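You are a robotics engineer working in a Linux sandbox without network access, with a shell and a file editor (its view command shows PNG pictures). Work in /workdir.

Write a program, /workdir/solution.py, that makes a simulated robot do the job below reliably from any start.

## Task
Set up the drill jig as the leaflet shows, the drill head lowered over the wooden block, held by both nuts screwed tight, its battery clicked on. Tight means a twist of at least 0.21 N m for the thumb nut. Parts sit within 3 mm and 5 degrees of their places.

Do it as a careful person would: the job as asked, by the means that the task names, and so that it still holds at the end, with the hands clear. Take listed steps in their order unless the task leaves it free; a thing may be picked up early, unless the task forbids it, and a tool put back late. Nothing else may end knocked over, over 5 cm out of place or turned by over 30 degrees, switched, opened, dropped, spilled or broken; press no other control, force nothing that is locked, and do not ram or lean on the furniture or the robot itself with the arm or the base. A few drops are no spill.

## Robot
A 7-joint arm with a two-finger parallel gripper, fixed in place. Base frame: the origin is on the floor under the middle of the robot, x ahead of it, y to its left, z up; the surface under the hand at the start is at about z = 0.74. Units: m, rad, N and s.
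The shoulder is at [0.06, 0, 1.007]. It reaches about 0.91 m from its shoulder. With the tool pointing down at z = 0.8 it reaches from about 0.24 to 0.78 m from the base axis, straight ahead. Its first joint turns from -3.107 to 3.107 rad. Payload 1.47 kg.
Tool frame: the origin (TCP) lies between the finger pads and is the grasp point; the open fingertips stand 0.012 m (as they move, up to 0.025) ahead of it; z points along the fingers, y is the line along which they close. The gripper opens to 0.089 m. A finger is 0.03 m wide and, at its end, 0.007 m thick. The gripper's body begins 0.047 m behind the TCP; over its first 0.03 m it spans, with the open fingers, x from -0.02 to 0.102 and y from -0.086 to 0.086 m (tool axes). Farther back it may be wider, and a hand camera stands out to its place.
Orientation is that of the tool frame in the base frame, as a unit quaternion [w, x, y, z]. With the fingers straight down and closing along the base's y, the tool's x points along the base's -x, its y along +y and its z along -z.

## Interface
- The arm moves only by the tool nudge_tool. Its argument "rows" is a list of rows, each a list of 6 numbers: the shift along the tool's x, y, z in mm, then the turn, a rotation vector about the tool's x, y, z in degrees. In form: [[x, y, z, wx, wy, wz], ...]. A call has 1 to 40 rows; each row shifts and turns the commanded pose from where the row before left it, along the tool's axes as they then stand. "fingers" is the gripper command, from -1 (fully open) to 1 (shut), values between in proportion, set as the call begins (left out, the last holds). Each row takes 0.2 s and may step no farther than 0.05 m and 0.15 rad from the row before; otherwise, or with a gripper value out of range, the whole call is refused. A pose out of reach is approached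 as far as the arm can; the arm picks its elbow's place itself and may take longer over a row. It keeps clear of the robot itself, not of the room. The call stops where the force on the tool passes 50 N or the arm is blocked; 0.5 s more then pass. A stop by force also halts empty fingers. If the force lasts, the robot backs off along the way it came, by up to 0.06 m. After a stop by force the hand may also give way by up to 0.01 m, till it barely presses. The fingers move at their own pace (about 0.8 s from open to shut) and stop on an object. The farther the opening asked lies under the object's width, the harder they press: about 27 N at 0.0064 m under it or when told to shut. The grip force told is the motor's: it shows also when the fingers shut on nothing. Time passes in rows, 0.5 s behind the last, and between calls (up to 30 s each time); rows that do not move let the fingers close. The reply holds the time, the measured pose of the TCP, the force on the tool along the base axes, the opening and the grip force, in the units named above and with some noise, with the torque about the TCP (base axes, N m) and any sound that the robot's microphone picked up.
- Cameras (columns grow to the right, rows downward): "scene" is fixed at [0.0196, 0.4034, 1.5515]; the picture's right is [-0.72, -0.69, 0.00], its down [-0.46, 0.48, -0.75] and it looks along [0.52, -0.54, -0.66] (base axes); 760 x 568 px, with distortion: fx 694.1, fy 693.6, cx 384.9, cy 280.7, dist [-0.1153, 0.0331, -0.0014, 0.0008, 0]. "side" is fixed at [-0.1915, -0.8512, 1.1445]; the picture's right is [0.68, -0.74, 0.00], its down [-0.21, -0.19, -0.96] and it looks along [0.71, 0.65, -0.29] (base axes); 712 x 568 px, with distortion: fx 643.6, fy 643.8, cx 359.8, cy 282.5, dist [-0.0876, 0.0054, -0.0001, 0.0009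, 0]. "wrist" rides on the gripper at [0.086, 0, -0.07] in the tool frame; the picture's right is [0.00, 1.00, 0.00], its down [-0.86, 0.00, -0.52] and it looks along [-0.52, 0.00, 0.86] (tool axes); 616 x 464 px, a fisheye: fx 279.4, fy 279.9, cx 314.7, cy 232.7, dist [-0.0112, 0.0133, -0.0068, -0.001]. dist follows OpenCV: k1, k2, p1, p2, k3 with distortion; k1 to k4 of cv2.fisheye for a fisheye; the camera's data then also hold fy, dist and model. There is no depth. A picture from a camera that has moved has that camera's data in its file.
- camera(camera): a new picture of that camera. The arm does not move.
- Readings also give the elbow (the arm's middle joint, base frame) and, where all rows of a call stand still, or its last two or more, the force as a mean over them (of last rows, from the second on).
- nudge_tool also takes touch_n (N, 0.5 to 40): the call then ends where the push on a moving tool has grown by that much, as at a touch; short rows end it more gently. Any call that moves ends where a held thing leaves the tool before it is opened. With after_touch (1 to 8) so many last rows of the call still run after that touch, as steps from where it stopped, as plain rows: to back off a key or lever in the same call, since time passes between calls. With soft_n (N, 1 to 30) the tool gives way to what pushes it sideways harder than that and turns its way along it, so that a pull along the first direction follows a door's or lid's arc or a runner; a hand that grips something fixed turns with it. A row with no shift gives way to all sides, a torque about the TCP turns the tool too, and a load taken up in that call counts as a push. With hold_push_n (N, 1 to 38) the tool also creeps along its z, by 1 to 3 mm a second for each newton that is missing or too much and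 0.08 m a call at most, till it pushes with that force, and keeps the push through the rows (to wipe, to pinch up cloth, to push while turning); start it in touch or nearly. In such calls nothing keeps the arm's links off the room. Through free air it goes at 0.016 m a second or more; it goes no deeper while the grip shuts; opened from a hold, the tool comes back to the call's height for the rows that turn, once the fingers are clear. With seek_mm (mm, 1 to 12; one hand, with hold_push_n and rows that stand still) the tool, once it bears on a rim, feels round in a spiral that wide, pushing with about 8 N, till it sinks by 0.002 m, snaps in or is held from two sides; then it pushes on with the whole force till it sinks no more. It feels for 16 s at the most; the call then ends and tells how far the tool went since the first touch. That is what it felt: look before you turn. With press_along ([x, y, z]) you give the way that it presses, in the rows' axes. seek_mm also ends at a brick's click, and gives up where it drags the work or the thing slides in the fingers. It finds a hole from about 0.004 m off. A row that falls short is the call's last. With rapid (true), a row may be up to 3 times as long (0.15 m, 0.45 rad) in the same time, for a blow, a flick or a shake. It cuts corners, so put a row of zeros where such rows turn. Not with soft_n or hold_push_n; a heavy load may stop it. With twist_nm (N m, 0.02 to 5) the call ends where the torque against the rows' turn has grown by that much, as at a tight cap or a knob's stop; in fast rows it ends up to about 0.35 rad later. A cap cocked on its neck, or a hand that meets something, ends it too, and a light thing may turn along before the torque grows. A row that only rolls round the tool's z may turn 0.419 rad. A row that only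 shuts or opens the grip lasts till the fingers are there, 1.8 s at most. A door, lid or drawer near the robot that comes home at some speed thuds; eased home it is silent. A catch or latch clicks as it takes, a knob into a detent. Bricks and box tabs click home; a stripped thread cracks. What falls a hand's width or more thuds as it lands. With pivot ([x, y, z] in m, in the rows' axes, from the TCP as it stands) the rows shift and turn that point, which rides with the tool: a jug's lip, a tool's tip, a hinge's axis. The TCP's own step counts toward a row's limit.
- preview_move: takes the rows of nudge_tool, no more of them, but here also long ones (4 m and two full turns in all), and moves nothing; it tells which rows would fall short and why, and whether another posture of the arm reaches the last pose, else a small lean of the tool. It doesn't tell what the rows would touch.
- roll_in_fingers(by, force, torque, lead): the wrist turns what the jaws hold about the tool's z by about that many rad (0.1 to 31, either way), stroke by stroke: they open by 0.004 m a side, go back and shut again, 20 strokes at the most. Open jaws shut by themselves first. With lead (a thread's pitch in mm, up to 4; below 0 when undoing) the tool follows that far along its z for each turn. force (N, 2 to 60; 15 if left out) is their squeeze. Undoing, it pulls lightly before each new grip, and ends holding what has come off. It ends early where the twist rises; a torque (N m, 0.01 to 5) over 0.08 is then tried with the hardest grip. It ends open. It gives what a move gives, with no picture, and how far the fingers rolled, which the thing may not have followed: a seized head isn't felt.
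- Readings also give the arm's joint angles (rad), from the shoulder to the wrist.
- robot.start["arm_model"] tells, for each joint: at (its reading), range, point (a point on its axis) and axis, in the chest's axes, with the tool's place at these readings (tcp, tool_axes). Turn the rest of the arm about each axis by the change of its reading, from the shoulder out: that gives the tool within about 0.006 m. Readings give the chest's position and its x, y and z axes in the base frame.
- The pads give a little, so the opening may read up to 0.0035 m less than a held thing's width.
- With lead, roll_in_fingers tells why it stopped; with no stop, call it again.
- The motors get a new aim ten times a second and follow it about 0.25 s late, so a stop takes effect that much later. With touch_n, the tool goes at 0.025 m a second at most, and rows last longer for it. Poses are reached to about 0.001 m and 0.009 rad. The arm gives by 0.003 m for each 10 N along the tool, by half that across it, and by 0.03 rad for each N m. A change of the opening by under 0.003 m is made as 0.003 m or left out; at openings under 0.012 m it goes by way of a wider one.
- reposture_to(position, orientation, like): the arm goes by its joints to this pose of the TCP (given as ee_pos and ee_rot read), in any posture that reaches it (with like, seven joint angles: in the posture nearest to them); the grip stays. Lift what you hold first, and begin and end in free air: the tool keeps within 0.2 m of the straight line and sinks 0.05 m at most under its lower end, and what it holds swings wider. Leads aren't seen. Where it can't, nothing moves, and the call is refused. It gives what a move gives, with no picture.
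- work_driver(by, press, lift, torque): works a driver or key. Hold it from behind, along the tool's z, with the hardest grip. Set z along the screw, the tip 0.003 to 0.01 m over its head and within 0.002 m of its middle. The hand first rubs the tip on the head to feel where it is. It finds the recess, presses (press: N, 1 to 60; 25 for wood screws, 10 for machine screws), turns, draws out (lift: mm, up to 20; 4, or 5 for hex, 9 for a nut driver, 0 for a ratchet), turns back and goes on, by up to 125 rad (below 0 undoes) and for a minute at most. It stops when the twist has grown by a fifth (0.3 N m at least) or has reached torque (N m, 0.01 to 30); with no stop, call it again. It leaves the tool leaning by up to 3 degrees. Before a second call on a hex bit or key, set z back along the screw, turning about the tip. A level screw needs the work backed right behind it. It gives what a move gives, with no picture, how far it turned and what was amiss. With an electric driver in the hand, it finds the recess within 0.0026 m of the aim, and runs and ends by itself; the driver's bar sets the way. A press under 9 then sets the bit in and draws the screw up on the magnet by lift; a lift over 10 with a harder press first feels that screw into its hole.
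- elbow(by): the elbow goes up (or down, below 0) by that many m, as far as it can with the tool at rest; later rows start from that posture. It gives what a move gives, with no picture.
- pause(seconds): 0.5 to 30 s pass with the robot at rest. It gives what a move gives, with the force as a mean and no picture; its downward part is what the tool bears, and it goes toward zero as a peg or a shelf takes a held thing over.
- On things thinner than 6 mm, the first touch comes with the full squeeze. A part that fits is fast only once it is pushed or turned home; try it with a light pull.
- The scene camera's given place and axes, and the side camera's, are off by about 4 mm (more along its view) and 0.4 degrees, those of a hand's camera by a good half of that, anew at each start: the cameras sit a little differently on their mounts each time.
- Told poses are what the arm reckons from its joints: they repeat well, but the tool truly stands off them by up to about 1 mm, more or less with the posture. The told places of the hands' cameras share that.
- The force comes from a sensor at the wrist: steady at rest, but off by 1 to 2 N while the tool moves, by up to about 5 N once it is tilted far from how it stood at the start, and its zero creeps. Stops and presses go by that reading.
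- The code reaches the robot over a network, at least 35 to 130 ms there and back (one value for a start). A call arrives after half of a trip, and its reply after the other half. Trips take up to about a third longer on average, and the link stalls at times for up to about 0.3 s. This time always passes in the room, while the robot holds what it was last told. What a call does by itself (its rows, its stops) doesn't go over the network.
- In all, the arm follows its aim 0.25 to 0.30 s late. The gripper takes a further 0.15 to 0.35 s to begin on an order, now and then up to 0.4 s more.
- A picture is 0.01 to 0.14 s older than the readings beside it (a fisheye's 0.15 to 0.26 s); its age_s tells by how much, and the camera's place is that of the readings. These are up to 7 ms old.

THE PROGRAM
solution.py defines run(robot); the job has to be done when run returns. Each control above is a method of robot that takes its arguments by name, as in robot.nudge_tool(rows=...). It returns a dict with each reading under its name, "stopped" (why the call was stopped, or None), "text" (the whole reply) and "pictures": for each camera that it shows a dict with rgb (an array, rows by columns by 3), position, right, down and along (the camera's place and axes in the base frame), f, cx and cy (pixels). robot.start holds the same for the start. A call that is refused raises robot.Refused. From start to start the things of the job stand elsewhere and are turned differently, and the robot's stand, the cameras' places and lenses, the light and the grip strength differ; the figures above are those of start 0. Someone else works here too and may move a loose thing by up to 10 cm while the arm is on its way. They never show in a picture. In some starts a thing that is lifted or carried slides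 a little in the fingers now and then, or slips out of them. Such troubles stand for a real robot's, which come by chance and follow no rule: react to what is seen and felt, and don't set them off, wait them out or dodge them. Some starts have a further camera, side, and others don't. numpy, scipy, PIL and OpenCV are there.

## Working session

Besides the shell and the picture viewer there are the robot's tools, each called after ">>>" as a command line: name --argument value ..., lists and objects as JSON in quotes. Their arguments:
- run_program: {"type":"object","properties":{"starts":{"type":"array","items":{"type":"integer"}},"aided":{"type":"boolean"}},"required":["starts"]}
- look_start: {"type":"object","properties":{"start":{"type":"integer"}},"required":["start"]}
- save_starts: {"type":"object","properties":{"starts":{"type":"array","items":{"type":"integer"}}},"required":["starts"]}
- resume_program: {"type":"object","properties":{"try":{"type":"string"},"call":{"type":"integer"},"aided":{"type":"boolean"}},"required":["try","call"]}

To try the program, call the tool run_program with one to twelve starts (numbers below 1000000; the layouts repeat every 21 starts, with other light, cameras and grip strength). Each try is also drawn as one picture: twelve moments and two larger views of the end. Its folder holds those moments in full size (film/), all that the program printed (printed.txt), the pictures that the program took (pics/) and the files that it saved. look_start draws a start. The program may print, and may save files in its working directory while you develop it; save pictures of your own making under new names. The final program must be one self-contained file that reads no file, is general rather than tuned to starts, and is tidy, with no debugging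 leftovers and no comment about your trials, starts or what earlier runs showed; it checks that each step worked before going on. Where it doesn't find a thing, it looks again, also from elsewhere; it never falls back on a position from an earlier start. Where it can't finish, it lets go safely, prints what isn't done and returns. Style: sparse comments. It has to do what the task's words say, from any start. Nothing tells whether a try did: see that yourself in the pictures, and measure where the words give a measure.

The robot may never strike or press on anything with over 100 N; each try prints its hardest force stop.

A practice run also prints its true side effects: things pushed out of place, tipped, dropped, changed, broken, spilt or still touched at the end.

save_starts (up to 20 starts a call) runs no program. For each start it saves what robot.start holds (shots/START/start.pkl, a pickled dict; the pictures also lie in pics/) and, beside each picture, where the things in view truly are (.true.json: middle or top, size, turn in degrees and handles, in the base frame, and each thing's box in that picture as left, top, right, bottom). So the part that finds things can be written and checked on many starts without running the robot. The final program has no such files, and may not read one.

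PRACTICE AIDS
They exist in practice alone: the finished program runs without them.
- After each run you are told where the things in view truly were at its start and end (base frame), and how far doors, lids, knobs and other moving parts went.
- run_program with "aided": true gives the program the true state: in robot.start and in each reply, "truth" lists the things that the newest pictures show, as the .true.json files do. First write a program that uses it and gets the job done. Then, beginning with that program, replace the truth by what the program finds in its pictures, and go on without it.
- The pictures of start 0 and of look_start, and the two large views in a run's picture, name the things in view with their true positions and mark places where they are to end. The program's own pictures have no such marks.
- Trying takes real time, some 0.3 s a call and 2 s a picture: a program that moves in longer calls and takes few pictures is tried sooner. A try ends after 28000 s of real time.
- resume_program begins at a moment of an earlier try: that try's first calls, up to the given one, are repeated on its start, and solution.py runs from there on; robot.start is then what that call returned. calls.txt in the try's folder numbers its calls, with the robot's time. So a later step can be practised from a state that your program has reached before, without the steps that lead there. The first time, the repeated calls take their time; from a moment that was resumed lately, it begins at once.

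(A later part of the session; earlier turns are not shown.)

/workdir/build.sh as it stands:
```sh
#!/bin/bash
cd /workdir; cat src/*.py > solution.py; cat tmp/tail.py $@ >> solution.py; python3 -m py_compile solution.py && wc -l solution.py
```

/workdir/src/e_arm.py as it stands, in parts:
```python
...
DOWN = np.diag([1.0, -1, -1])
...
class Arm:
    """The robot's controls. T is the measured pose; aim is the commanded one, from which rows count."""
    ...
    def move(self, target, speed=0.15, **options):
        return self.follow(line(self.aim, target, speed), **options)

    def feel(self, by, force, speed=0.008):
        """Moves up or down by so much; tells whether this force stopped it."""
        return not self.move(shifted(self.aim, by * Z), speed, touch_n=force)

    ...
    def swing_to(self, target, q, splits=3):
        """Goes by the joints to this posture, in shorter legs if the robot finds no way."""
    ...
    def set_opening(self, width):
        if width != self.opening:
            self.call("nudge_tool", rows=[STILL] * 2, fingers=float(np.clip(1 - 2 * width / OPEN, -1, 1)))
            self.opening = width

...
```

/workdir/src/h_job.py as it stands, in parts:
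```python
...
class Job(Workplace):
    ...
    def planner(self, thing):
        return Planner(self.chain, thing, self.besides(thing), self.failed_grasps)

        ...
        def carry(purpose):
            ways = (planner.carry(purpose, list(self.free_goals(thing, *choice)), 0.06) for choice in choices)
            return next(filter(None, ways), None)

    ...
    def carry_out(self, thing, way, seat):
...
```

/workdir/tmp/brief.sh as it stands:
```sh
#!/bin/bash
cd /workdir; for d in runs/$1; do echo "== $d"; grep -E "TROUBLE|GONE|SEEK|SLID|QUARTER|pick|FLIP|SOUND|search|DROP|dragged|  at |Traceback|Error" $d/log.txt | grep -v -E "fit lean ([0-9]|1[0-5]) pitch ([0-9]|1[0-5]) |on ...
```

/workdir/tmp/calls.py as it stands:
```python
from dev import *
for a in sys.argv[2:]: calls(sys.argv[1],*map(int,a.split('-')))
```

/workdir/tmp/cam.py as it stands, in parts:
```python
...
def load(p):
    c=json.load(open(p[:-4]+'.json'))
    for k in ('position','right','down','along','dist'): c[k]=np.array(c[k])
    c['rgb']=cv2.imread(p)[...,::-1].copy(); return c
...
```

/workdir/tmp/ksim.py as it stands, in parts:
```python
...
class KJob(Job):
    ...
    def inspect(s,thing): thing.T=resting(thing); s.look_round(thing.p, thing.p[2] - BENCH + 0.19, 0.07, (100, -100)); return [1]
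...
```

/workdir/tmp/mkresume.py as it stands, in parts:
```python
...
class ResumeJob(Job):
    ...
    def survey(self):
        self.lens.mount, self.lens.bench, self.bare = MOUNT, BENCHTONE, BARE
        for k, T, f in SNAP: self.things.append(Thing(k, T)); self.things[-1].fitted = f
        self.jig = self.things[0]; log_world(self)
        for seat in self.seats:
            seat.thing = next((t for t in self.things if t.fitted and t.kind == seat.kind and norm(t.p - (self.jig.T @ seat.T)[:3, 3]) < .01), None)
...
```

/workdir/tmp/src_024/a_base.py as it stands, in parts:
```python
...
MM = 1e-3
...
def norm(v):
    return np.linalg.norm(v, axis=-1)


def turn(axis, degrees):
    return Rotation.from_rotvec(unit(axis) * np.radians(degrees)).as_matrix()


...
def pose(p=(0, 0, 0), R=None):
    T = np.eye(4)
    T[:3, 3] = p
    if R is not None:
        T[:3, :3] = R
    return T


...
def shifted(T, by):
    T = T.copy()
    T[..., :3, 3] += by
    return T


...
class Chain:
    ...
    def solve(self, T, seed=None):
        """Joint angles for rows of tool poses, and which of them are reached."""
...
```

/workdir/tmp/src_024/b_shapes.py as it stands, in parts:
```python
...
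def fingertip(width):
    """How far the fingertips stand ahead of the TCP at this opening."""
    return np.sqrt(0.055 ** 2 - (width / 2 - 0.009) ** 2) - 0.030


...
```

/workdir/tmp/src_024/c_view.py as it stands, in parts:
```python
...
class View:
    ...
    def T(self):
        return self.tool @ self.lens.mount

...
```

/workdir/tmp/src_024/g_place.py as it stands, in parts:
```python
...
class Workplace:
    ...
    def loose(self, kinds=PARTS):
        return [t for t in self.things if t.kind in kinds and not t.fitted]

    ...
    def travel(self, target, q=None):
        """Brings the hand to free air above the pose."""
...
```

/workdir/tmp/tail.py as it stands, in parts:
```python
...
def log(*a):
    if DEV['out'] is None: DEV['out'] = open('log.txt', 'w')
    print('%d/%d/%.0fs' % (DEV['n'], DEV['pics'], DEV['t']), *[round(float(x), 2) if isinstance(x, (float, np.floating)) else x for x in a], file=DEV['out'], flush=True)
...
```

```bash
cd /workdir; sed -i 's/|DROP|Traceback/|DROP|dragged|  at |Traceback/' tmp/brief.sh; tmp/brief.sh '028_*' 70
```

```text
== runs/028_start11
37/12 at [-57.44 142 7.7 ] [-0. -0. 1.]|54/14 DROP pin |55/14 SOUND heard thud|68/17 search pin [(([520, 1.4 , 780]), 1.49, ([0.4, 0.4, 0.8]))]|75/19 at [-101 -14.51 24.15] [-0. 0. 1.]|79/20 pin drag l4 by [-45. 53.62 0. ]|83/20 dragged [-0. -0. -1.79] False [-0.1, 0.2, -0.6]|91/22 GONE pin [475 54.73 780] [-61.4 1.7 33.3]|91/22 search pin [(([536, 53.19, 747]), 1.51, ([-0.3, 0.2, 0.1]))]|97/24 at [-153 1.68 -8.45] [-1. 0.09 -0. ]|101/25 pin fit l38p53 |113/26 SLID pin prior err [-1.5 -2. 1.1] err [-1.5 -1.9 -0.5]|119/26 SEEK sank |134/29 at [-318 133 7.65] [-0. -0. 1.]|149/31 DROP pin |164/34 search pin [(([483, -53.26, 780]), 1.48, ([-0.1, -0.3, 0.7]))]|171/36 at [-46.68 -51.18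 24.63] [0. 0. 1.]|174/37 pin drag l4 by [-60.62 35. 0. ]|178/37 dragged [-0. -0. -2.14] False [-0.2, 0.1, 0.1]|186/39 GONE pin [423 -19.42 780] [-78.3 45.6 12.7]|186/39 search pin [(([ 363, -106, 746]), 1.32, ([ 0.5, 0.2, -0.2]))]|192/41 at [ 6.55 -171 -8.89] [-0.42 0.91 0. ]|195/42 pin fit l45p45 |220/46 at [-149 126 -10.22] [ 0. -0. 1.]|248/51 at [-238 -47.13 -6.37] [-0. 0. 1.]|276/56 at [-319 80.18 41.77] [-0. -0. 1.]|290/58 DROP sleeve |291/58 SOUND heard thud|304/61 search sleeve [(([709, -65.99, 750]), 1.55, ([0.5, 0. , 0.1]))]|310/63 at [-379 80.14 41.83] [-0. -0. 1.]|336/68 at [-33.62 173 -5.76] [-0.99 -0.12 0. ]|339/69 sleeve fit l37p53 |356/70 DROP sleeve |357/70 SOUND heard thud, thud|370/73 search sleeve [(([ 386, -111, 751]), 1.63, ([0.7, 0.1, 1.8]))]|376/75 at [ 11.99 -148 -5.13] [-0.2 -0.98 0. ]|379/76 sleeve fit l37p53 |404/80 at [183 164 6.59] [-0.21 0.98 -0. ]|409/81 head fit l53p38 |433/85 at [185 -15.32 2.81] [-0. -0. 1.]|449/87 DROP washer |450/87 SOUND heard thud|463/90 search washer []|478/94 search washer []|478/94 search on jig 1.74 [-0.4 0.3 0.8]|488/96 at [-75.75 -47.17 3.42] [0. 0. 1.]|494/97 washer drag l20 by [-55. 95.26 0. ]|498/97 dragged [-0. -0. -2.68] False [0.2, 0.5, -1.0]|506/99 GONE washer [432 70.88 759] None|506/99 search washer []|514/101 search washer []|514/101 at [282 -17.95 -5.68] [ 0. -0. 1.]|517/102 search washer []|524/102 SOUND heard thud|524/102 TROUBLE the held thing left the tool|537/105 search washer []|553/109 search washer []|553/109 search on jig 1.59 None|562/111 search washer []|562/111 at [-86.14 -52.56 3.48] [0.03 0.02 1. ]|566/112 search washer []|566/112 washer fit l20p23 |570/112 TROUBLE the fingers missed the washer|582/114 GONE washer [482 -14.37 759] [ 3.3 -0.4 1.6]|582/114 search washer []|592/117 search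 washer []|608/121 search washer []|608/121 search on jig 1.6 [-0.4 0.1 0.5]|617/123 search washer []|617/123 at [-86.8 -55.8 4.39] [0. 0. 1.]|
== runs/028_start13
37/12 at [-223 182 7.96] [-0. -0. 1.]|54/14 DROP pin |55/14 SOUND heard thud|68/17 search pin [(([ 551, -263, 780 ]), 1.44, ([-0.1, -0.6, 0.1]))]|75/19 at [-36.75 16.88 23.95] [-0. 0. 1.]|78/20 pin drag l4 by [-110 0. 0.]|82/20 dragged [-0. -0. -1.43] False [0.7, -0.1, 0.1]|90/22 GONE pin [ 442 -264 780] [-86.7 -10.9 17.2]|90/22 search pin [(([ 529, -254, 763]), 1.48, ([ 0.4, -0.1, 0.4]))]|96/24 at [-46.27 -5.6 7.68] [-0.99 0.14 0. ]|99/25 pin nip l68p23 |117/27 GONE pin [ 339 -309 764 ] [-198 -47.9 1. ]|117/27 search pin [(([ 538, -261, 762]), 1.41, ([ 0.3, 0.1, -0.1]))]|124/29 at [-38.16 3.15 6.97] [-0.86 0.52 -0. ]|127/30 pin drag l50 by [-110 0. 0.]|131/30 dragged [-0. -0. -1.61] False [0.8, -1.0, -1.0]|139/32 GONE pin [ 428 -262 763 ] [82.4 40. 16.2]|139/32 search pin [(([ 344, -300 , 741]), 1.2, ([-1.4, 1.1, -5.1]))]|145/34 at [ -6.31 -191 -9.15] [ 0.33 -0.94 -0. ]|148/35 pin fit l53p38 |164/36 SEEK |179/39 at [ 49.96 146 8.45] [-0. 0. 1.]|196/41 DROP pin |197/41 SOUND heard thud|210/44 search pin [(([ 548, -391, 763]), 1.51, ([ 0.3, -0.6, 0.4]))]|218/46 at [91.01 13.21 6.75] [ 0.85 0.53 -0. ]|218/46 TROUBLE there is no way to take hold of the pin|226/48 at [90.97 13.31 7.4 ] [0.84 0.54 0. ]|226/48 TROUBLE there is no way to take hold of the pin|234/50 at [90.97 13.39 7.06] [ 0.85 0.53 -0. ]|234/50 TROUBLE there is no way to take hold of the pin|242/52 at [91.02 13.13 6.55] [ 0.85 0.53 -0. ]|242/52 TROUBLE there is no way to take hold of the pin|250/54 at [90.98 13.37 7.45] [0.85 0.53 0. ]|250/54 TROUBLE there is no way to take hold of the pin|258/56 at [91.02 13.04 7.25] [0.84 0.54 0. ]|258/56 TROUBLE there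 is no way to take hold of the pin|265/58 at [90.91 13.15 7.06] [ 0.85 0.53 -0. ]|265/58 TROUBLE there is no way to take hold of the pin|273/60 at [91.05 13.2 7.15] [ 0.85 0.53 -0. ]|273/60 TROUBLE there is no way to take hold of the pin|281/62 at [90.95 13.18 7.29] [ 0.85 0.53 -0. ]|281/62 TROUBLE there is no way to take hold of the pin|289/64 at [90.99 13.12 7.35] [0.85 0.53 0. ]|289/64 TROUBLE there is no way to take hold of the pin|296/66 at [90.97 13.11 7.42] [0.85 0.53 0. ]|296/66 TROUBLE there is no way to take hold of the pin|303/68 at [91. 13.22 7.39] [ 0.84 0.53 -0. ]|303/68 TROUBLE there is no way to take hold of the pin|311/70 at [90.97 13.25 6.79] [ 0.84 0.53 -0. ]|311/70 TROUBLE there is no way to take hold of the pin|
== runs/028_start16
37/12 at [-121 -132 8.74] [0. 0. 1.]|52/14 DROP pin |53/14 SOUND heard thud|66/17 search pin [(([ 502, -253, 780]), 1.55, ([0. , 0.6, 0.8]))]|72/19 at [ 53.44 -33.19 23.92] [-0. 0. 1.]|75/20 pin drag l4 by [-70. 0. 0.]|79/20 dragged [-0. -0. -1.79] False [0.4, 0.2, 0.5]|87/22 GONE pin [ 430 -253 780] [58.9 64.3 33.5]|87/22 search pin [(([ 372, -317, 747]), 1.34, ([0.4, 0.1, 0.1]))]|93/24 at [ 117 -162 -9.09] [-0.47 0.88 0. ]|96/25 pin fetch l60p150 |117/27 at [-249 -54.85 -8.67] [-0.01 -1. 0. ]|120/28 pin fit l52p38 |147/32 at [-332 212 8.23] [-0. 0. 1.]|158/34 SLID pin prior err [ 0.9 -0.4 0.3] err [ 0.8 -0.2 1.7]|162/34 DROP pin |163/34 SOUND heard thud|176/37 search pin [(([ 500, -180, 763]), 1.51, ([-0.2, 0.4, 0.4]))]|183/39 at [-19.58 -34.33 7.61] [-0.93 -0.37 0. ]|186/40 pin drag l4 by [-108 -19.1 0. ]|190/40 dragged [-0. -0. -1.96] False [0.2, 0.1, 0.3]|198/42 GONE pin [ 391 -199 763] [-110 -34.5 -4. ]|198/42 search pin [(([303, -39.48, 746]), 1.44, ([-0.1, 0.5, -0.6]))]|204/44 at [-160 -230 -7.77] [-0.63 -0.78 0. ]|207/45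 pin fit l52p38 |221/46 SEEK |234/49 at [-61.23 184 -10.91] [0. 0. 1.]|259/54 at [-214 -195 -5.78] [-0. 0. 1.]|287/59 at [-319 80.32 42.37] [-0. -0. 1.]|301/61 DROP sleeve |315/64 search sleeve [(([534, -90.74, 805]), 1.66, ([0.2, 0.3, 0.8]))]|321/66 at [-109 -0.53 49.66] [-0. 0. 1.]|324/67 sleeve drag l4 by [70. 0. 0.]|328/67 dragged [-0. -0. -2.32] False [-0.1, 0.0, 0.2]|337/69 GONE sleeve [604 -91.12 805] [-10.8 -47.1 55.8]|337/69 search sleeve [(([615, -43.76, 751]), 1.75, ([0. , 0.2, 1. ]))]|345/71 at [-156 80.31 -4.92] [1. 0.03 0. ]|348/72 sleeve fetch l22p67 |366/74 at [-289 -64.73 34.13] [-0. -0. 1.]|394/79 at [-380 80.52 42.37] [-0. -0. 1.]|408/81 DROP sleeve |409/81 SOUND heard thud|422/84 search sleeve [(([ 590, -279, 805]), 1.69, ([0.1, 0.3, 1. ]))]|430/86 at [79.96 55.35 48.48] [-0. 0. 1.]|433/87 sleeve drag l4 by [39.39 6.95 0. ]|437/87 dragged [-0. -0. -1.79] False [1.0, 0.3, 3.3]|446/89 GONE sleeve [ 630 -272 805] [-28. 6.3 55.4]|446/89 search sleeve [(([ 657, -279, 751 ]), 1.59, ([-0.4, -0.3, 1.2]))]|454/91 at [ 79.02 122 -5.72] [ 1. -0.07 0. ]|458/92 sleeve fetch l0p90 |474/94 at [-290 -64.57 -4.74] [0.97 0.26 0. ]|477/95 sleeve fit l45p45 |503/99 at [255 74.69 69.72] [ 0. -0. 1.]|532/104 at [188 -4.8 0.11] [ 0.53 -0.25 0.81]|535/105 washer fit l3p38 |549/106 DROP washer |564/109 search washer [(([ 437, -193, 743]), 1.7, ([0.7, 0. , 1.3]))]|572/111 at [ -6.47 -97.53 -12.84] [ 0. -0. 1.]|576/112 washer drag l4 by [-39.39 6.95 0. ]|580/112 dragged [-0. -0. -2.5] False [1.6, 0.0, 3.3]|588/114 GONE washer [ 397 -188 743] [-12.5 0.9 1.4]|588/114 search washer [(([ 410, -188, 742]), 1.58, ([0. , 0. , 0.7]))]|595/116 at [ -11.33 -124 -13.24] [ 0. -0. 1.]|598/117 GONE washer [ 410 -189 742] [ 5. 93.9 0.9]|598/117 search washer [(([ 405 , -283, 743]), 1.54, ([-0.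 , -0.3, 1.7]))]|598/117 TROUBLE the washer has moved|604/119 at [ 82.48 -130 -13.83] [0. 0. 1.]|614/120 TROUBLE the held thing left the tool|627/123 search washer []|644/127 search washer []|
== runs/028_start8
36/12 at [-114 -133 7.67] [0. 0. 1.]|51/14 DROP pin |66/17 search pin [(([ 530, -142, 780]), 1.42, ([0.4, 0.6, 0.3]))]|73/19 at [-164 -19.82 7.86] [ 0. -0. 1.]|76/20 pin drag l4 by [10. 17.32 0. ]|80/20 dragged [-0. -0. -2.14] False [-0.5, -1.0, -0.4]|89/22 GONE pin [524 31.7 764] [-0.6 -1.3 17.5]|89/22 search pin [(([524, 33.56, 747]), 1.6, ([-0.4, 0.6, 0.6]))]|95/24 at [-183 -10.45 -8.75] [0.45 0.89 0. ]|98/25 pin fit l37p53 |114/26 SEEK sank |130/29 at [-7.25 -4.54 24.15] [-0. -0. 1.]|146/31 DROP pin |147/31 SOUND heard thud|160/34 search pin [(([ 509, -237, 763]), 1.47, ([0.7, 0.1, 0.2]))]|167/36 at [ 88.49 -25.59 7.67] [0.7 0.71 0. ]|171/37 pin drag l50 by [-70.71 -84.26 0. ]|175/37 dragged [-0. -0. -2.32] False [-0.6, -0.6, -0.5]|184/39 GONE pin [ 438 -322 763] [-63.7 -72.9 0.8]|184/39 search pin [(([ 501, -249, 763]), 1.58, ([-0.1, 0.5, 0.2]))]|190/41 at [ 99.7 -32.99 6.98] [0.8 0.6 0. ]|193/42 pin fetch l53p142 |210/44 at [ 150 -184 -8.74] [0.87 0.5 0. ]|213/45 pin fetch l45p45 |229/47 at [ 150 -184 8.62] [-0. 0. 1.]|256/52 at [ -5.67 154 -10.2 ] [-0. -0. 1.]|282/57 at [-403 -97.67 -7.32] [-0. 0. 1.]|309/62 at [-319 79.54 40.73] [-0. -0. 1.]|323/64 DROP sleeve |324/64 SOUND heard thud|325/64 SOUND heard thud|337/67 search sleeve [(([457, -64.41, 762]), 1.26, ([ 1.1, 0.6, -0.8]))]|344/69 at [-85.08 -78.3 4.91] [ 0.98 -0.19 0.07]|347/70 sleeve drag l35 by [-60.62 35. 0. ]|351/70 dragged [-0. -0. -0.54] False [0.2, -0.7, -1.1]|359/72 GONE sleeve [395 -30.24 761] [-33.1 24.8 2.4]|359/72 search sleeve [(([429 , -54.79, 756]), 1.29, ([ 0.2, 0.2, -2.3]))]|365/74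 at [ -95.34 -105 0.89] [ 0.97 -0.19 0.12]|368/75 sleeve fit l36p60 |378/76 SLID sleeve prior err [-1. 2.1 0.7] err [ 0.4 -0.2 0.6]|384/76 SEEK |397/79 at [-379 79.52 40.41] [-0. -0. 1.]|411/81 DROP sleeve |412/81 SOUND heard thud|425/84 search sleeve [(([ 556 , -252, 805]), 1.7, ([0.1, 0.1, 0.9]))]|432/86 at [103 21.46 49.32] [-0. -0. 1.]|436/87 sleeve drag l4 by [68.94 12.16 0. ]|440/87 dragged [-0. -0. -2.14] False [0.0, -0.8, -0.6]|448/89 GONE sleeve [ 624 -240 805] [12.6 18.4 41.4]|448/89 search sleeve [(([ 611, -258, 758]), 1.41, ([-0.5, 0.9, -5. ]))]|454/91 at [109 77.18 7.37] [-0.96 0.09 0.25]|458/92 sleeve fit l32p60 |473/93 SEEK |486/96 at [255 75.12 70.99] [ 0. -0. 1.]|514/101 at [185 -14.67 2.56] [-0. -0. 1.]|530/103 DROP washer |531/103 SOUND heard thud|545/106 search washer [(([826, 105, 742]), 1.34, ([0.1, 0.1, 0.9]))]|552/108 at [283 -10.2 -4.6 ] [0. 0. 1.]|555/109 washer drag l4 by [-95.26 55. 0. ]|559/109 dragged [-0. -0. -2.32] False [0.6, -0.9, -1.1]|567/111 GONE washer [ 429 -378 751] [-62.8 39.9 3.1]|567/111 search washer [(([ 492, -418, 748]), 1.67, ([ 0.1, -0.1, 0.1]))]|573/113 at [268 -42.59 -7.79] [-0.48 -0. 0.87]|576/114 washer fit l13p23 |600/118 at [-254 290 -14.13] [-0. -0. 1.]|603/119 washer drag l20 by [-110 0. 0.]|607/119 dragged [-0. -0. -2.14] False [0.6, -0.9, -1.2]|615/121 GONE washer [716 104 742] [-95.8 -0.5 1. ]|615/121 search washer [(([811, 104, 742]), 1.53, ([-0.2, -0.1, 0.7]))]|
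```

```bash
cd /workdir; for s in 11 16 8; do tmp/brief.sh "028_start$s" 400 | tr '|' '\n' | tail -n +72 | grep -v -E "GONE|search [a-z]+ \[\]|SOUND" | sed -E 's/^([0-9]+)\/[0-9]+/\1/; s/([0-9])\.[0-9]+ /\1 /g; s/[][()]//g' | cut -c1-70 | head -90 | tr '\n' '|'; echo; echo; done
```

```text
631 SLID washer prior err 4 4 1.5 err 4 3 4.1|640 SEEK sank |661 search on jig 1 -0 0. 0.2|670 at -101 -17 4.62 -0. 0. 1.|675 washer drag l50 by -55. 95 0. |679 dragged -0. -0. -3.75 False -0.1, 0.6, -0.7|687 search washer 508, 20.69, 751, 1.05,  0.9, -0.3, 0. |694 at -120 -26 -4  -0. 0 0.47|699 washer fit l39p23 |713 DROP washer |728 search washer  370 , -220, 743, 1.62, 0.5, 0.6, 1.8|734 at  120 -165 -12.94  0 -0 1. |737 washer drag l4 by -19 3 0. |741 dragged -0. -0. -1.96 False 1.2, 0.9, 2.5|749 at  117 -181 -13   0. -0. 1.|752 search washer  299, -252, 743 , 1.5,  0.9, -0.7, 1.9|752 TROUBLE the washer has moved|758 at  152 -236 -13.19  0. -0. 1.|785 at 255 -84 -8.16 -0. -0. 1.|798 SLID nut prior err -0 0 2.  err 0 0 1.3|801 DROP nut |832 search on jig 0 -12 298 34.9|850 search nut 838, -27.38, 748, 1.47, -0.3, 0.6, 0.3|856 at 339 -14 -0.16 -0. -0. 1.|859 nut drag l4 by -110 0. 0.|863 dragged -0. -0. -1.43 False 0.1, 0.6, -0.7|871 search nut  486, -440, 750 , 1.52,  0.8, -0.1, -0.3|877 at 340 -48 -4.92 -0 -0 0.87|880 nut fit l13p23 |904 at -72 303 -8.82 -0. -0. -1.|907 nut fetch l52p127 |926 at -238 -74 -1.31 -0 -0 -0. |929 nut fit l60p30 |934 TROUBLE the held thing left the tool|945 search nut 485 , 142, 747, 1.62,  0.3, 0.6, -0.2|951 at -242 -49 -8.05 -0. 0. 1.|958 TROUBLE the held thing left the tool|970 search nut 485, 142, 747, 1.66,  0. , 0.2, -0.1|976 at -242 -49 -8.01 -0. 0. 1.|992 DROP nut |1007 search nut  472, -396, 748, 1.54, -0.2, -0.2, 0.2|1013 at 295 -62 -8  -0. 0.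 -1.|1016 nut drag l4 by -40. 0. 0.|1020 dragged -0. -0. -1.43 False 0.4, 0.2, -0.5|1028 search nut  462, -396, 748, 1.46, None|1034 at 296 -73 -8  -0. 0. -1.|1037 nut fetch l45p135 |1062 search nut  311, -343, 755, 1.51, 0.5, 0.2, 1.3|1068 at  243 -224 -1.19  0 0 -0. |1071 nut fetch l30p60 |1090 at  239 -224 -7.87 -0. -0. 1.|1118 at  192 -121 1.96 -0. -0. 1.|1128 TROUBLE the held thing left the tool|1139 search battery  448, -321, 758, 1.1, 0.3, 0.3, 1.3|1145 at 221 -87 1.53 0. 0. 1.|1161 DROP battery |1211 search battery  177, -363, 758, 0.99,  0.9, -329, 6.3|1260 search battery  177, -362, 758, 0.98,  0.9, -328, 6.5|1309 search battery  177, -362, 758, 0.98,  0.9, -329, 6.2|1358 search battery  178, -363, 758, 0.96,  1.1, -330 , 6.3|1407 search battery  177, -346, 757, 0.87,  0.7, -313, 5.5|1420 TROUBLE the robot refused a move: it found no way there; nothing |1425 TROUBLE the robot refused a move: it found no way there; nothing |1430 TROUBLE the robot refused a move: it found no way there; nothing |1434 TROUBLE the robot refused a move: it found no way there; nothing |1438 TROUBLE the robot refused a move: it found no way there; nothing |1442 TROUBLE the robot refused a move: it found no way there; nothing |1446 TROUBLE the robot refused a move: it found no way there; nothing ||

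644 search on jig 1  69 165 6.7|662 search washer  188, -378, 741, 0.87, -292, 173, -9.3|668 search washer  188 , -510, 741, 1.01, -292, 41.4, -9.8|674 search washer  191, -637, 749, 0.92, -290 , -85.6, -2. |680 search washer  188, -771, 741, 0.96, -292, -220 , -9.2|686 at 269 -16 -6.06 0. 0. 1.|715 search washer  193, -677, 758, 0.97, -287, -125, 7.1|745 search on jig 1  0 -0 1. |764 search washer  189, -373, 741, 0.86, -291, 178, -9.4|770 search washer  188, -509, 741, 1.0, -292, 42.3, -9.6|776 search washer  193, -632, 756, 0.94, -287, -80.5, 5.8|806 search on jig 1  0 -0 0.8|824 search washer  188, -375, 741, 0.86, -292, 176, -9.2|830 search washer  188, -505, 740, 0.98, -292, 46.1, -10.1|861 search on jig 1  7. -162 0.8|880 search washer  189, -374, 741, 0.87, -292 , 177, -9.3|886 search washer  188, -506, 741, 0.99, -292, 45.2, -9.7|892 search washer  194, -632, 757, 0.94, -286, -80.5, 6.5|922 search on jig 1  -4 -162 1.2|940 search washer 904, 129, 739, 0.9,  370, 251, -136 |946 search washer 1019, 65.17, 744, 0.97,  485, 187, -130|976 search on jig 1  0 -0 1. |995 search washer  188, -292, 742, 0.96, -292, 259, -9. |1001 search washer  188 , -454 , 741, 1.01, -292, 97.3, -9.9||

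621 at -255 276 -14.41 -0. -0. 1.|636 DROP washer |651 search washer  529, -328, 756, 1.51, 0.6, 0.3, 0.2|657 at 179 -5 -0.14 0 0 0.85|660 washer drag l4 by 30 25 0. |663 TROUBLE the fingers missed the washer|672 search washer  532 , -325, 754, 1.46,  0.9, 0.3, -1. |678 at 176 -2 -0.65 0 0 0.87|681 washer fit l9p23 |705 at  57 -151 -8.08 -0. 0. 1.|721 DROP nut |736 search nut 501, 1.45, 747, 1.56, -0.1, 0.4, -1. |744 at -150 -33 -8.47 -0. -0. 1.|748 nut drag l4 by 13 37 0. |752 dragged -0. -0. -1.61 False 0.4, -1.7, 2.0|761 search nut 510, 23.15, 748, 1.58, 0.5, 0.2, 0.2|767 at -172 -24 -8.68 -0. -0. 1.|798 at  247 -189 -7.63 -0. -0. 1.|813 DROP nut |845 search on jig 1  1 1 -1.5|852 at  3 16 41.11  0 -0 0.76|852 TROUBLE there is no way to take hold of the nut|858 at  4. 15 40.68  0 -0 0.78|858 TROUBLE there is no way to take hold of the nut|864 at  3 15 41.28  0 -0 0.77|864 TROUBLE there is no way to take hold of the nut|870 at  3 15 40.07  0 -0 0.78|870 TROUBLE there is no way to take hold of the nut|876 at  4 15 40.26  0 -0 0.76|876 TROUBLE there is no way to take hold of the nut|882 at  4 15 41.42  0 -0 0.77|882 TROUBLE there is no way to take hold of the nut|888 at  4 15 40.08  0 -0 0.77|888 TROUBLE there is no way to take hold of the nut|894 at  4 15 40.82  0 -0 0.77|894 TROUBLE there is no way to take hold of the nut|900 at  4 15 40.05  0 -0 0.77|900 TROUBLE there is no way to take hold of the nut|906 at  4 15 41.12  0 -0 0.77|906 TROUBLE there is no way to take hold of the nut|912 at  4 15 40.32  0 -0 0.78|912 TROUBLE there is no way to take hold of the nut|918 at  4 15 40.48  0 -0 0.76|918 TROUBLE there is no way to take hold of the nut|924 at  4 15 40.87  0 -0 0.76|924 TROUBLE there is no way to take hold of the nut||
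```

```bash
cd /workdir; cat > tmp/x_drag.py <<'EOF'

def _run(robot):
    arm = Arm(robot)
    def find_(name, p):
        c = [t for t in robot.camera(camera='wrist')['truth'] if t['name'] == name]
        return min(c, key=lambda t: norm(np.array(t['centre']) - p))
    def go(T):
        arm.move(shifted(arm.aim, .06 * Z)); H = shifted(T, .08 * Z); arm.swing_to(H, arm.chain.solve(H[None])[0][0]); arm.move(T, .06)
    arm.set_opening(.04); go(pose([.5095, -.455, .7485 + fingertip(.023)], DOWN)); arm.set_opening(0)
    go(pose([.38, -.2, .742 + fingertip(.023)], DOWN)); arm.set_opening(.04); arm.move(shifted(arm.aim, .06 * Z)); arm.set_opening(0)
    p = np.array([.38, -.2, .743]); sign = 1
    for lean, roll, aside, mode, speed in [(4, 0, 0, 1.5, .025), (4, 0, 6.5, 1.5, .025), (4, 0, 6.5, 1.5, .08), (4, 0, 6.5, 3, .025), (4, 0, 6.5, 'h', .025), (0, 0, 0, 1.5, .025), (20, 0, 6.5, 1.5, .025), (20, 0, 6.5, 'h', .025), (20, 90, 6.5, 'h', .025), (50, 0, 6.5, 1.5, .025), (50, 0, 6.5, 'h', .025), (50, 0, 0, 'h', .025), (50, 90, 6.5, 'h', .025), (35, 45, 0, 'h', .025), (50, 45, 0, 1.5, .025)]:
        out = []
        for by in (X * .06, -X * .06) if sign > 0 else (Y * .06, -Y * .06):
            by = -by if by[0] else by
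            t = find_('thick washer', p); p = np.array(t['centre'])
            R = turn(Z, 90) @ turn(Y, -lean) @ DOWN @ turn(Z, roll)
            tip = np.array([[x, y, fingertip(0)] for x in (-.0155, .0155) for y in (-.005, .005)]) @ R.T
            low = tip[tip[:, 2] < tip[:, 2].min() + 1e-4].mean(0)
            go(pose(p + [0, -aside * MM, .009] - low, R)); arm.feel(-.015, 3)
            if mode == 'h': arm.move(shifted(arm.aim, by), speed, hold_push_n=6, press_along=(-arm.T[2, :3]).tolist()); arm.aim = arm.T
            else: arm.move(shifted(arm.aim, -mode * MM * Z)); arm.move(shifted(arm.aim, by), speed)
            f1 = arm.reply['ft_force']; arm.move(shifted(arm.aim, .08 * Z)); u = find_('thick washer', p)
            out.append(((np.array(u['centre']) - p) * 1e3).round().tolist() + [f1]); p = np.array(u['centre'])
            if p[2] > .76: arm.move(shifted(arm.aim, -.07 * Z)); arm.set_opening(.02); arm.move(shifted(arm.aim, .07 * Z)); arm.set_opening(0)
        sign = -sign
        print(lean, roll, aside, mode, speed, *out)
EOF
./build.sh tmp/x_drag.py
```

```text
1967 solution.py
```

>>> run_program --starts '[0]' --aided true

```text
start 0: the program ran to its end; ended at 12 s after 6 calls; force stops 0; side effects: none; picture: runs/029_start0/film.png
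truly, at the start (base frame, m): waste board middle [0.716, -0.08, 0.746], turned 18.0 degrees; wooden block middle [0.422, 0.019, 0.749], turned -37.0 degrees; stop pin middle [0.679, 0.104, 0.764], turned 142.0 degrees; depth sleeve middle [0.615, 0.18, 0.797], turned -90.0 degrees; thick washer middle [0.52, -0.385, 0.758], turned -90.0 degrees; stop pin middle [0.636, -0.154, 0.764], turned -101.0 degrees; depth sleeve middle [0.615, 0.12, 0.797], turned -90.0 degrees; thick washer middle [0.51, -0.455, 0.75], turned -86.0 degrees; small drill head middle [0.641, -0.456, 0.771], turned -149.0 degrees; thumb nut middle [0.358, -0.435, 0.748], turned -112.0 degrees; thumb nut middle [0.316, -0.527, 0.748], turned 95.0 degrees; battery pack middle [0.665, -0.297, 0.757], turned -151.0 degrees
truly, at the end (base frame, m): waste board middle [0.716, -0.08, 0.746], turned 18.0 degrees; wooden block middle [0.422, 0.019, 0.749], turned -37.0 degrees; stop pin middle [0.679, 0.104, 0.764], turned 142.0 degrees; depth sleeve middle [0.615, 0.18, 0.797], turned -90.0 degrees; thick washer middle [0.52, -0.385, 0.758], turned -90.0 degrees; stop pin middle [0.636, -0.154, 0.764], turned -101.0 degrees; depth sleeve middle [0.615, 0.12, 0.797], turned -90.0 degrees; thick washer middle [0.509, -0.453, 0.75], turned -87.0 degrees; small drill head middle [0.641, -0.456, 0.771], turned -149.0 degrees; thumb nut middle [0.358, -0.435, 0.748], turned -112.0 degrees; thumb nut middle [0.316, -0.527, 0.748], turned 95.0 degrees; battery pack middle [0.665, -0.297, 0.757], turned -151.0 degrees
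EXC <run_path>.Trouble: stopped in row 2: the held thing left the tool
```

```bash
cd /workdir; python3 - <<'EOF'
s=open('tmp/x_drag.py').read()
s=s.replace("    arm.set_opening(.04); go(pose([.5095, -.455, .7485 + fingertip(.023)], DOWN)); arm.set_opening(0)\n","    arm.set_opening(.036); go(pose([.51, -.455, .752 + fingertip(.023)], DOWN)); arm.feel(-.0038, 3); arm.set_opening(0); print(arm.width); arm.feel(.02, 15, .025)\n")
open('tmp/x_drag.py','w').write(s)
EOF
./build.sh tmp/x_drag.py
```

```text
1967 solution.py
```

>>> run_program --starts '[0]' --aided true

```text
start 0: the program ran to its end; ended at 44 s after 29 calls; force stops 1, the hardest at 63 N; side effects: none; picture: runs/030_start0/film.png
truly, at the start (base frame, m): waste board middle [0.716, -0.08, 0.746], turned 18.0 degrees; wooden block middle [0.422, 0.019, 0.749], turned -37.0 degrees; stop pin middle [0.679, 0.104, 0.764], turned 142.0 degrees; depth sleeve middle [0.615, 0.18, 0.797], turned -90.0 degrees; thick washer middle [0.52, -0.385, 0.758], turned -90.0 degrees; stop pin middle [0.636, -0.154, 0.764], turned -101.0 degrees; depth sleeve middle [0.615, 0.12, 0.797], turned -90.0 degrees; thick washer middle [0.51, -0.455, 0.75], turned -86.0 degrees; small drill head middle [0.641, -0.456, 0.771], turned -149.0 degrees; thumb nut middle [0.358, -0.435, 0.748], turned -112.0 degrees; thumb nut middle [0.316, -0.527, 0.748], turned 95.0 degrees; battery pack middle [0.665, -0.297, 0.757], turned -151.0 degrees
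truly, at the end (base frame, m): waste board middle [0.716, -0.08, 0.746], turned 18.0 degrees; wooden block middle [0.422, 0.019, 0.749], turned -37.0 degrees; stop pin middle [0.679, 0.104, 0.764], turned 142.0 degrees; depth sleeve middle [0.615, 0.18, 0.797], turned -90.0 degrees; thick washer middle [0.52, -0.385, 0.758], turned -90.0 degrees; stop pin middle [0.636, -0.154, 0.764], turned -101.0 degrees; depth sleeve middle [0.615, 0.12, 0.797], turned -90.0 degrees; thick washer middle [0.51, -0.455, 0.75], turned -86.0 degrees; small drill head middle [0.641, -0.456, 0.771], turned -149.0 degrees; thumb nut middle [0.358, -0.435, 0.748], turned -112.0 degrees; thumb nut middle [0.316, -0.527, 0.748], turned 95.0 degrees; battery pack middle [0.665, -0.297, 0.757], turned -151.0 degrees
0.0
EXC <run_path>.Trouble: stopped in row 9: the force on the tool passed its limit at 63 N (the readings are from after the stop)
```

```bash
cd /workdir; python3 - <<'EOF'
s=open('tmp/x_drag.py').read()
a=s.index("    arm.set_opening(.036)"); b=s.index("    for lean, roll")
s=s[:a]+'''    w = min(job.loose(['washer']), key=lambda t: -t.p[2]); job.inspect(w)
    way = job.planner(w).carry('fetch', [np.array([pose([.33, -.2, .7425], turn(Z, a)) for a in range(0, 360, 15)])], .06)
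    job.carry_out(w, way, None); arm.set_opening(0); p = w.p; sign = 1
'''+s[b:]
s=s.replace("    arm = Arm(robot)\n","    job = Job(robot); job.survey(); arm = job.arm\n").replace("arm.move(shifted(arm.aim, .06 * Z)); H = shifted(T, .08 * Z); arm.swing_to(H, arm.chain.solve(H[None])[0][0]); arm.move(T, .06)","job.travel(shifted(T, .02 * Z)); arm.move(T, .025, touch_n=5)")
open('tmp/x_drag.py','w').write(s)
EOF
./build.sh tmp/x_drag.py
```

```text
1967 solution.py
```

>>> run_program --starts '[0]' --aided true

```text
start 0: the program ran to its end; ended at 190 s after 114 calls; force stops 1, the hardest at 50 N; side effects: dj washer0 is still touched; picture: runs/031_start0/film.png
truly, at the start (base frame, m): waste board middle [0.716, -0.08, 0.746], turned 18.0 degrees; wooden block middle [0.422, 0.019, 0.749], turned -37.0 degrees; stop pin middle [0.679, 0.104, 0.764], turned 142.0 degrees; depth sleeve middle [0.615, 0.18, 0.797], turned -90.0 degrees; thick washer middle [0.52, -0.385, 0.758], turned -90.0 degrees; stop pin middle [0.636, -0.154, 0.764], turned -101.0 degrees; depth sleeve middle [0.615, 0.12, 0.797], turned -90.0 degrees; thick washer middle [0.51, -0.455, 0.75], turned -86.0 degrees; small drill head middle [0.641, -0.456, 0.771], turned -149.0 degrees; thumb nut middle [0.358, -0.435, 0.748], turned -112.0 degrees; thumb nut middle [0.316, -0.527, 0.748], turned 95.0 degrees; battery pack middle [0.665, -0.297, 0.757], turned -151.0 degrees
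truly, at the end (base frame, m): waste board middle [0.716, -0.08, 0.746], turned 18.0 degrees; wooden block middle [0.422, 0.019, 0.749], turned -37.0 degrees; stop pin middle [0.679, 0.104, 0.764], turned 142.0 degrees; depth sleeve middle [0.615, 0.18, 0.797], turned -90.0 degrees; thick washer middle [0.351, -0.196, 0.742], turned -77.0 degrees; stop pin middle [0.636, -0.154, 0.764], turned -101.0 degrees; depth sleeve middle [0.615, 0.12, 0.797], turned -90.0 degrees; thick washer middle [0.51, -0.455, 0.75], turned -86.0 degrees; small drill head middle [0.641, -0.456, 0.771], turned -149.0 degrees; thumb nut middle [0.358, -0.435, 0.748], turned -112.0 degrees; thumb nut middle [0.316, -0.527, 0.748], turned 95.0 degrees; battery pack middle [0.665, -0.297, 0.757], turned -151.0 degrees
4 0 0 1.5 0.025 [-43.0, -2.0, 0.0, [0.3, 0.3, 0.2]] [51.0, -1.0, 0.0, [-1.7, 0.5, 6.7]]
4 0 6.5 1.5 0.025 [5.0, 18.0, 0.0, [0.1, 0.3, 0.0]] [2.0, -34.0, 0.0, [-0.1, 1.6, 2.7]]
4 0 6.5 1.5 0.08 [-9.0, -3.0, 0.0, [0.2, 0.3, 0.4]] [10.0, 0.0, 0.0, [0.3, 0.4, 0.0]]
EXC <run_path>.Trouble: stopped in row 5: the force on the tool passed its limit at 50 N (the readings are from after the stop)
```

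```bash
cd /workdir; python3 - <<'EOF'
s=open('tmp/x_drag.py').read()
a=s.index("[(4, 0, 0, 1.5"); b=s.index("]:\n        out")
s=s[:a]+"[(4, 0, 0, 'h', .025), (4, 0, 0, 'h', .06), (4, 0, 6.5, 'h', .025), (0, 0, 0, 'h', .025), (20, 0, 0, 'h', .025), (20, 90, 0, 'h', .025), (20, 90, 6.5, 'h', .025), (50, 0, 6.5, 'h', .025), (50, 0, 0, 'h', .025), (50, 90, 0, 'h', .025), (35, 45, 0, 'h', .025)"+s[b:]
s=s.replace("hold_push_n=6","hold_push_n=5")
open('tmp/x_drag.py','w').write(s)
EOF
./build.sh tmp/x_drag.py; export OMP_NUM_THREADS=1; python3 tmp/calls.py 031_start0 111 114 | cut -c1-250
```

```text
1967 solution.pyTraceback (most recent call last):
  File "/workdir/tmp/calls.py", line 2, in <module>
    for a in sys.argv[2:]: calls(sys.argv[1],*map(int,a.split('-')))
                           ~~~~~^^^^^^^^^^^^^^^^^^^^^^^^^^^^^^^^^^^^
TypeError: calls() missing 1 required positional argument: 'b'
```

>>> run_program --starts '[0]' --aided true

```text
start 0: the program ran to its end; ended at 128 s after 64 calls; force stops 1, the hardest at 50 N; side effects: dj washer0 is still touched; picture: runs/032_start0/film.png
truly, at the start (base frame, m): waste board middle [0.716, -0.08, 0.746], turned 18.0 degrees; wooden block middle [0.422, 0.019, 0.749], turned -37.0 degrees; stop pin middle [0.679, 0.104, 0.764], turned 142.0 degrees; depth sleeve middle [0.615, 0.18, 0.797], turned -90.0 degrees; thick washer middle [0.52, -0.385, 0.758], turned -90.0 degrees; stop pin middle [0.636, -0.154, 0.764], turned -101.0 degrees; depth sleeve middle [0.615, 0.12, 0.797], turned -90.0 degrees; thick washer middle [0.51, -0.455, 0.75], turned -86.0 degrees; small drill head middle [0.641, -0.456, 0.771], turned -149.0 degrees; thumb nut middle [0.358, -0.435, 0.748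], turned -112.0 degrees; thumb nut middle [0.316, -0.527, 0.748], turned 95.0 degrees; battery pack middle [0.665, -0.297, 0.757], turned -151.0 degrees
truly, at the end (base frame, m): waste board middle [0.716, -0.08, 0.746], turned 18.0 degrees; wooden block middle [0.422, 0.019, 0.749], turned -37.0 degrees; stop pin middle [0.679, 0.104, 0.764], turned 142.0 degrees; depth sleeve middle [0.615, 0.18, 0.797], turned -90.0 degrees; thick washer middle [0.288, -0.204, 0.742], turned -80.0 degrees; stop pin middle [0.636, -0.154, 0.764], turned -101.0 degrees; depth sleeve middle [0.615, 0.12, 0.797], turned -90.0 degrees; thick washer middle [0.51, -0.455, 0.75], turned -86.0 degrees; small drill head middle [0.641, -0.456, 0.771], turned -149.0 degrees; thumb nut middle [0.358, -0.435, 0.748], turned -112.0 degrees; thumb nut middle [0.316, -0.527, 0.748], turned 95.0 degrees; battery pack middle [0.665, -0.297, 0.757], turned -151.0 degrees
EXC <run_path>.Trouble: stopped in row 3: the force on the tool passed its limit at 50 N (the readings are from after the stop)
```

```bash
cd /workdir; export OMP_NUM_THREADS=1; python3 tmp/calls.py 031_start0 109-114 | cut -c1-330;  python3 tmp/calls.py 032_start0 60-64 | cut -c1-430; python3 - <<'EOF'
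import pickle
st,L=pickle.load(open('/workdir/runs/032_start0/log.pkl','rb'))
print(L[-2][2]['text'][:900]); print(L[-1][2]['text'][:900])
EOF
```

```text
110 repos 0 1.2s {} ask [  4.3 -24.5 -51.7] err [ 0.5 -0.2 -0.5  0.2  0.  -0.1] F [-0.2  0.3  0. ] w0.0 Mz -0.01 
111 nudge 5 1.6s {'touch_n': 5} ask [ -0.    0.1 -20. ] err [ 0.  -0.3  0.4 -0.1 -0.1 -0. ] F [ 0.2  0.4 -0.1] w0.0 Mz 0.0 
112 nudge 10 1.9s {'touch_n': 3} ask [  0.   0. -15.] err [-0.3  0.1  9.   0.   0.   0. ] F [-0.2  0.2  0.7] w0.0 Mz 0.01 {'stopped': 'stopped in row 6: the force on the tool changed by as much as was asked; the commanded pose now lies on the ro'}
113 nudge 1 0.8s {} ask [ 0.  0. -3.] err [ 0.5 -0.3  2.9 -0.2 -0.1 -0. ] F [-1.9  1.7  7.8] w0.0 Mz -0.03 
114 nudge 12 1.5s {} ask [ -0.1 -60.    0.1] err [-0.1 41.5 -0.3  0.2  0.2 -0.2] F [0.5 0.1 0.7] w0.0 Mz 0.0 {'stopped': 'stopped in row 5: the force on the tool passed its limit at 50 N (the readings are from after the stop); the c', 'stops so far': '1, the hardest at 50 N'}
61 repos 0 1.2s {} ask [ 13.4  -2.5 -52. ] err [-0.2  0.2  0.2  0.1  0.2 -0.1] F [0.4 0.2 0.3] w0.0 Mz -0.01 
62 nudge 5 1.6s {'touch_n': 5} ask [ -0.1   0.  -20. ] err [-0.4 -0.  -0.  -0.2 -0.2 -0.1] F [0.  0.1 0.6] w0.0 Mz -0.01 
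63 nudge 10 1.7s {'touch_n': 3} ask [ -0.  -0. -15.] err [ 1.  -0.2  8.5  0.   0.   0. ] F [0.3 0.8 0.7] w0.0 Mz 0.0 {'stopped': 'stopped in row 6: the force on the tool changed by as much as was asked; the commanded pose now lies on the ro'}
64 nudge 12 1.1s {'hold_push_n': 5, 'press_along': [-0.07, 0.0, 1.0]} ask [60.  -0.2 -0.1] err [-55.2   0.2   0.4   0.    0.    0. ] F [0.  0.4 0.1] w0.0 Mz -0.01 {'stopped': 'stopped in row 3: the force on the tool passed its limit at 50 N (the readings are from after the stop); the c', 'stops so far': '1, the hardest at 50 N'}
time_s: 127.0
ee_pos: [0.2843, -0.1892, 0.77]
ee_rot: [-0.025, 0.708, 0.706, 0.024]
ft_force: [0.3, 0.8, 0.7]
torque: [-0.11, 0.06, 0.0]
width: 0.0
grip_force: 21.9
joint angles: [-0.663, -0.103, -0.056, 2.836, 0.103, 0.457, -2.381]
elbow: [0.0758, -0.0161, 1.3041]
joints allow a turn about the tool's z of: [5.585, -0.698]
chest position: [-0.0001, 0.0001, 1.0071]
chest axes: [[1.0, 0.0, 0.0], [0.0, 1.0, 0.0], [0.0, 0.0, 1.0]]
stopped in row 6: the force on the tool changed by as much as was asked; the commanded pose now lies on the row's line, as far along as the tool got
time_s: 128.1
ee_pos: [0.2891, -0.1892, 0.7703]
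ee_rot: [-0.025, 0.708, 0.706, 0.024]
ft_force: [0.0, 0.4, 0.1]
torque: [-0.06, 0.02, -0.01]
width: 0.0
grip_force: 22.3
joint angles: [-0.658, -0.091, -0.051, 2.822, 0.105, 0.459, -2.372]
elbow: [0.079, -0.018, 1.3039]
joints allow a turn about the tool's z of: [5.411, -0.698]
chest position: [-0.0001, 0.0001, 1.0071]
chest axes: [[1.0, 0.0, 0.0], [0.0, 1.0, 0.0], [0.0, 0.0, 1.0]]
stops so far: 1, the hardest at 50 N
stopped in row 3: the force on the tool passed its limit at 50 N (the readings are from after the stop); the commanded pose is now the measured one
```

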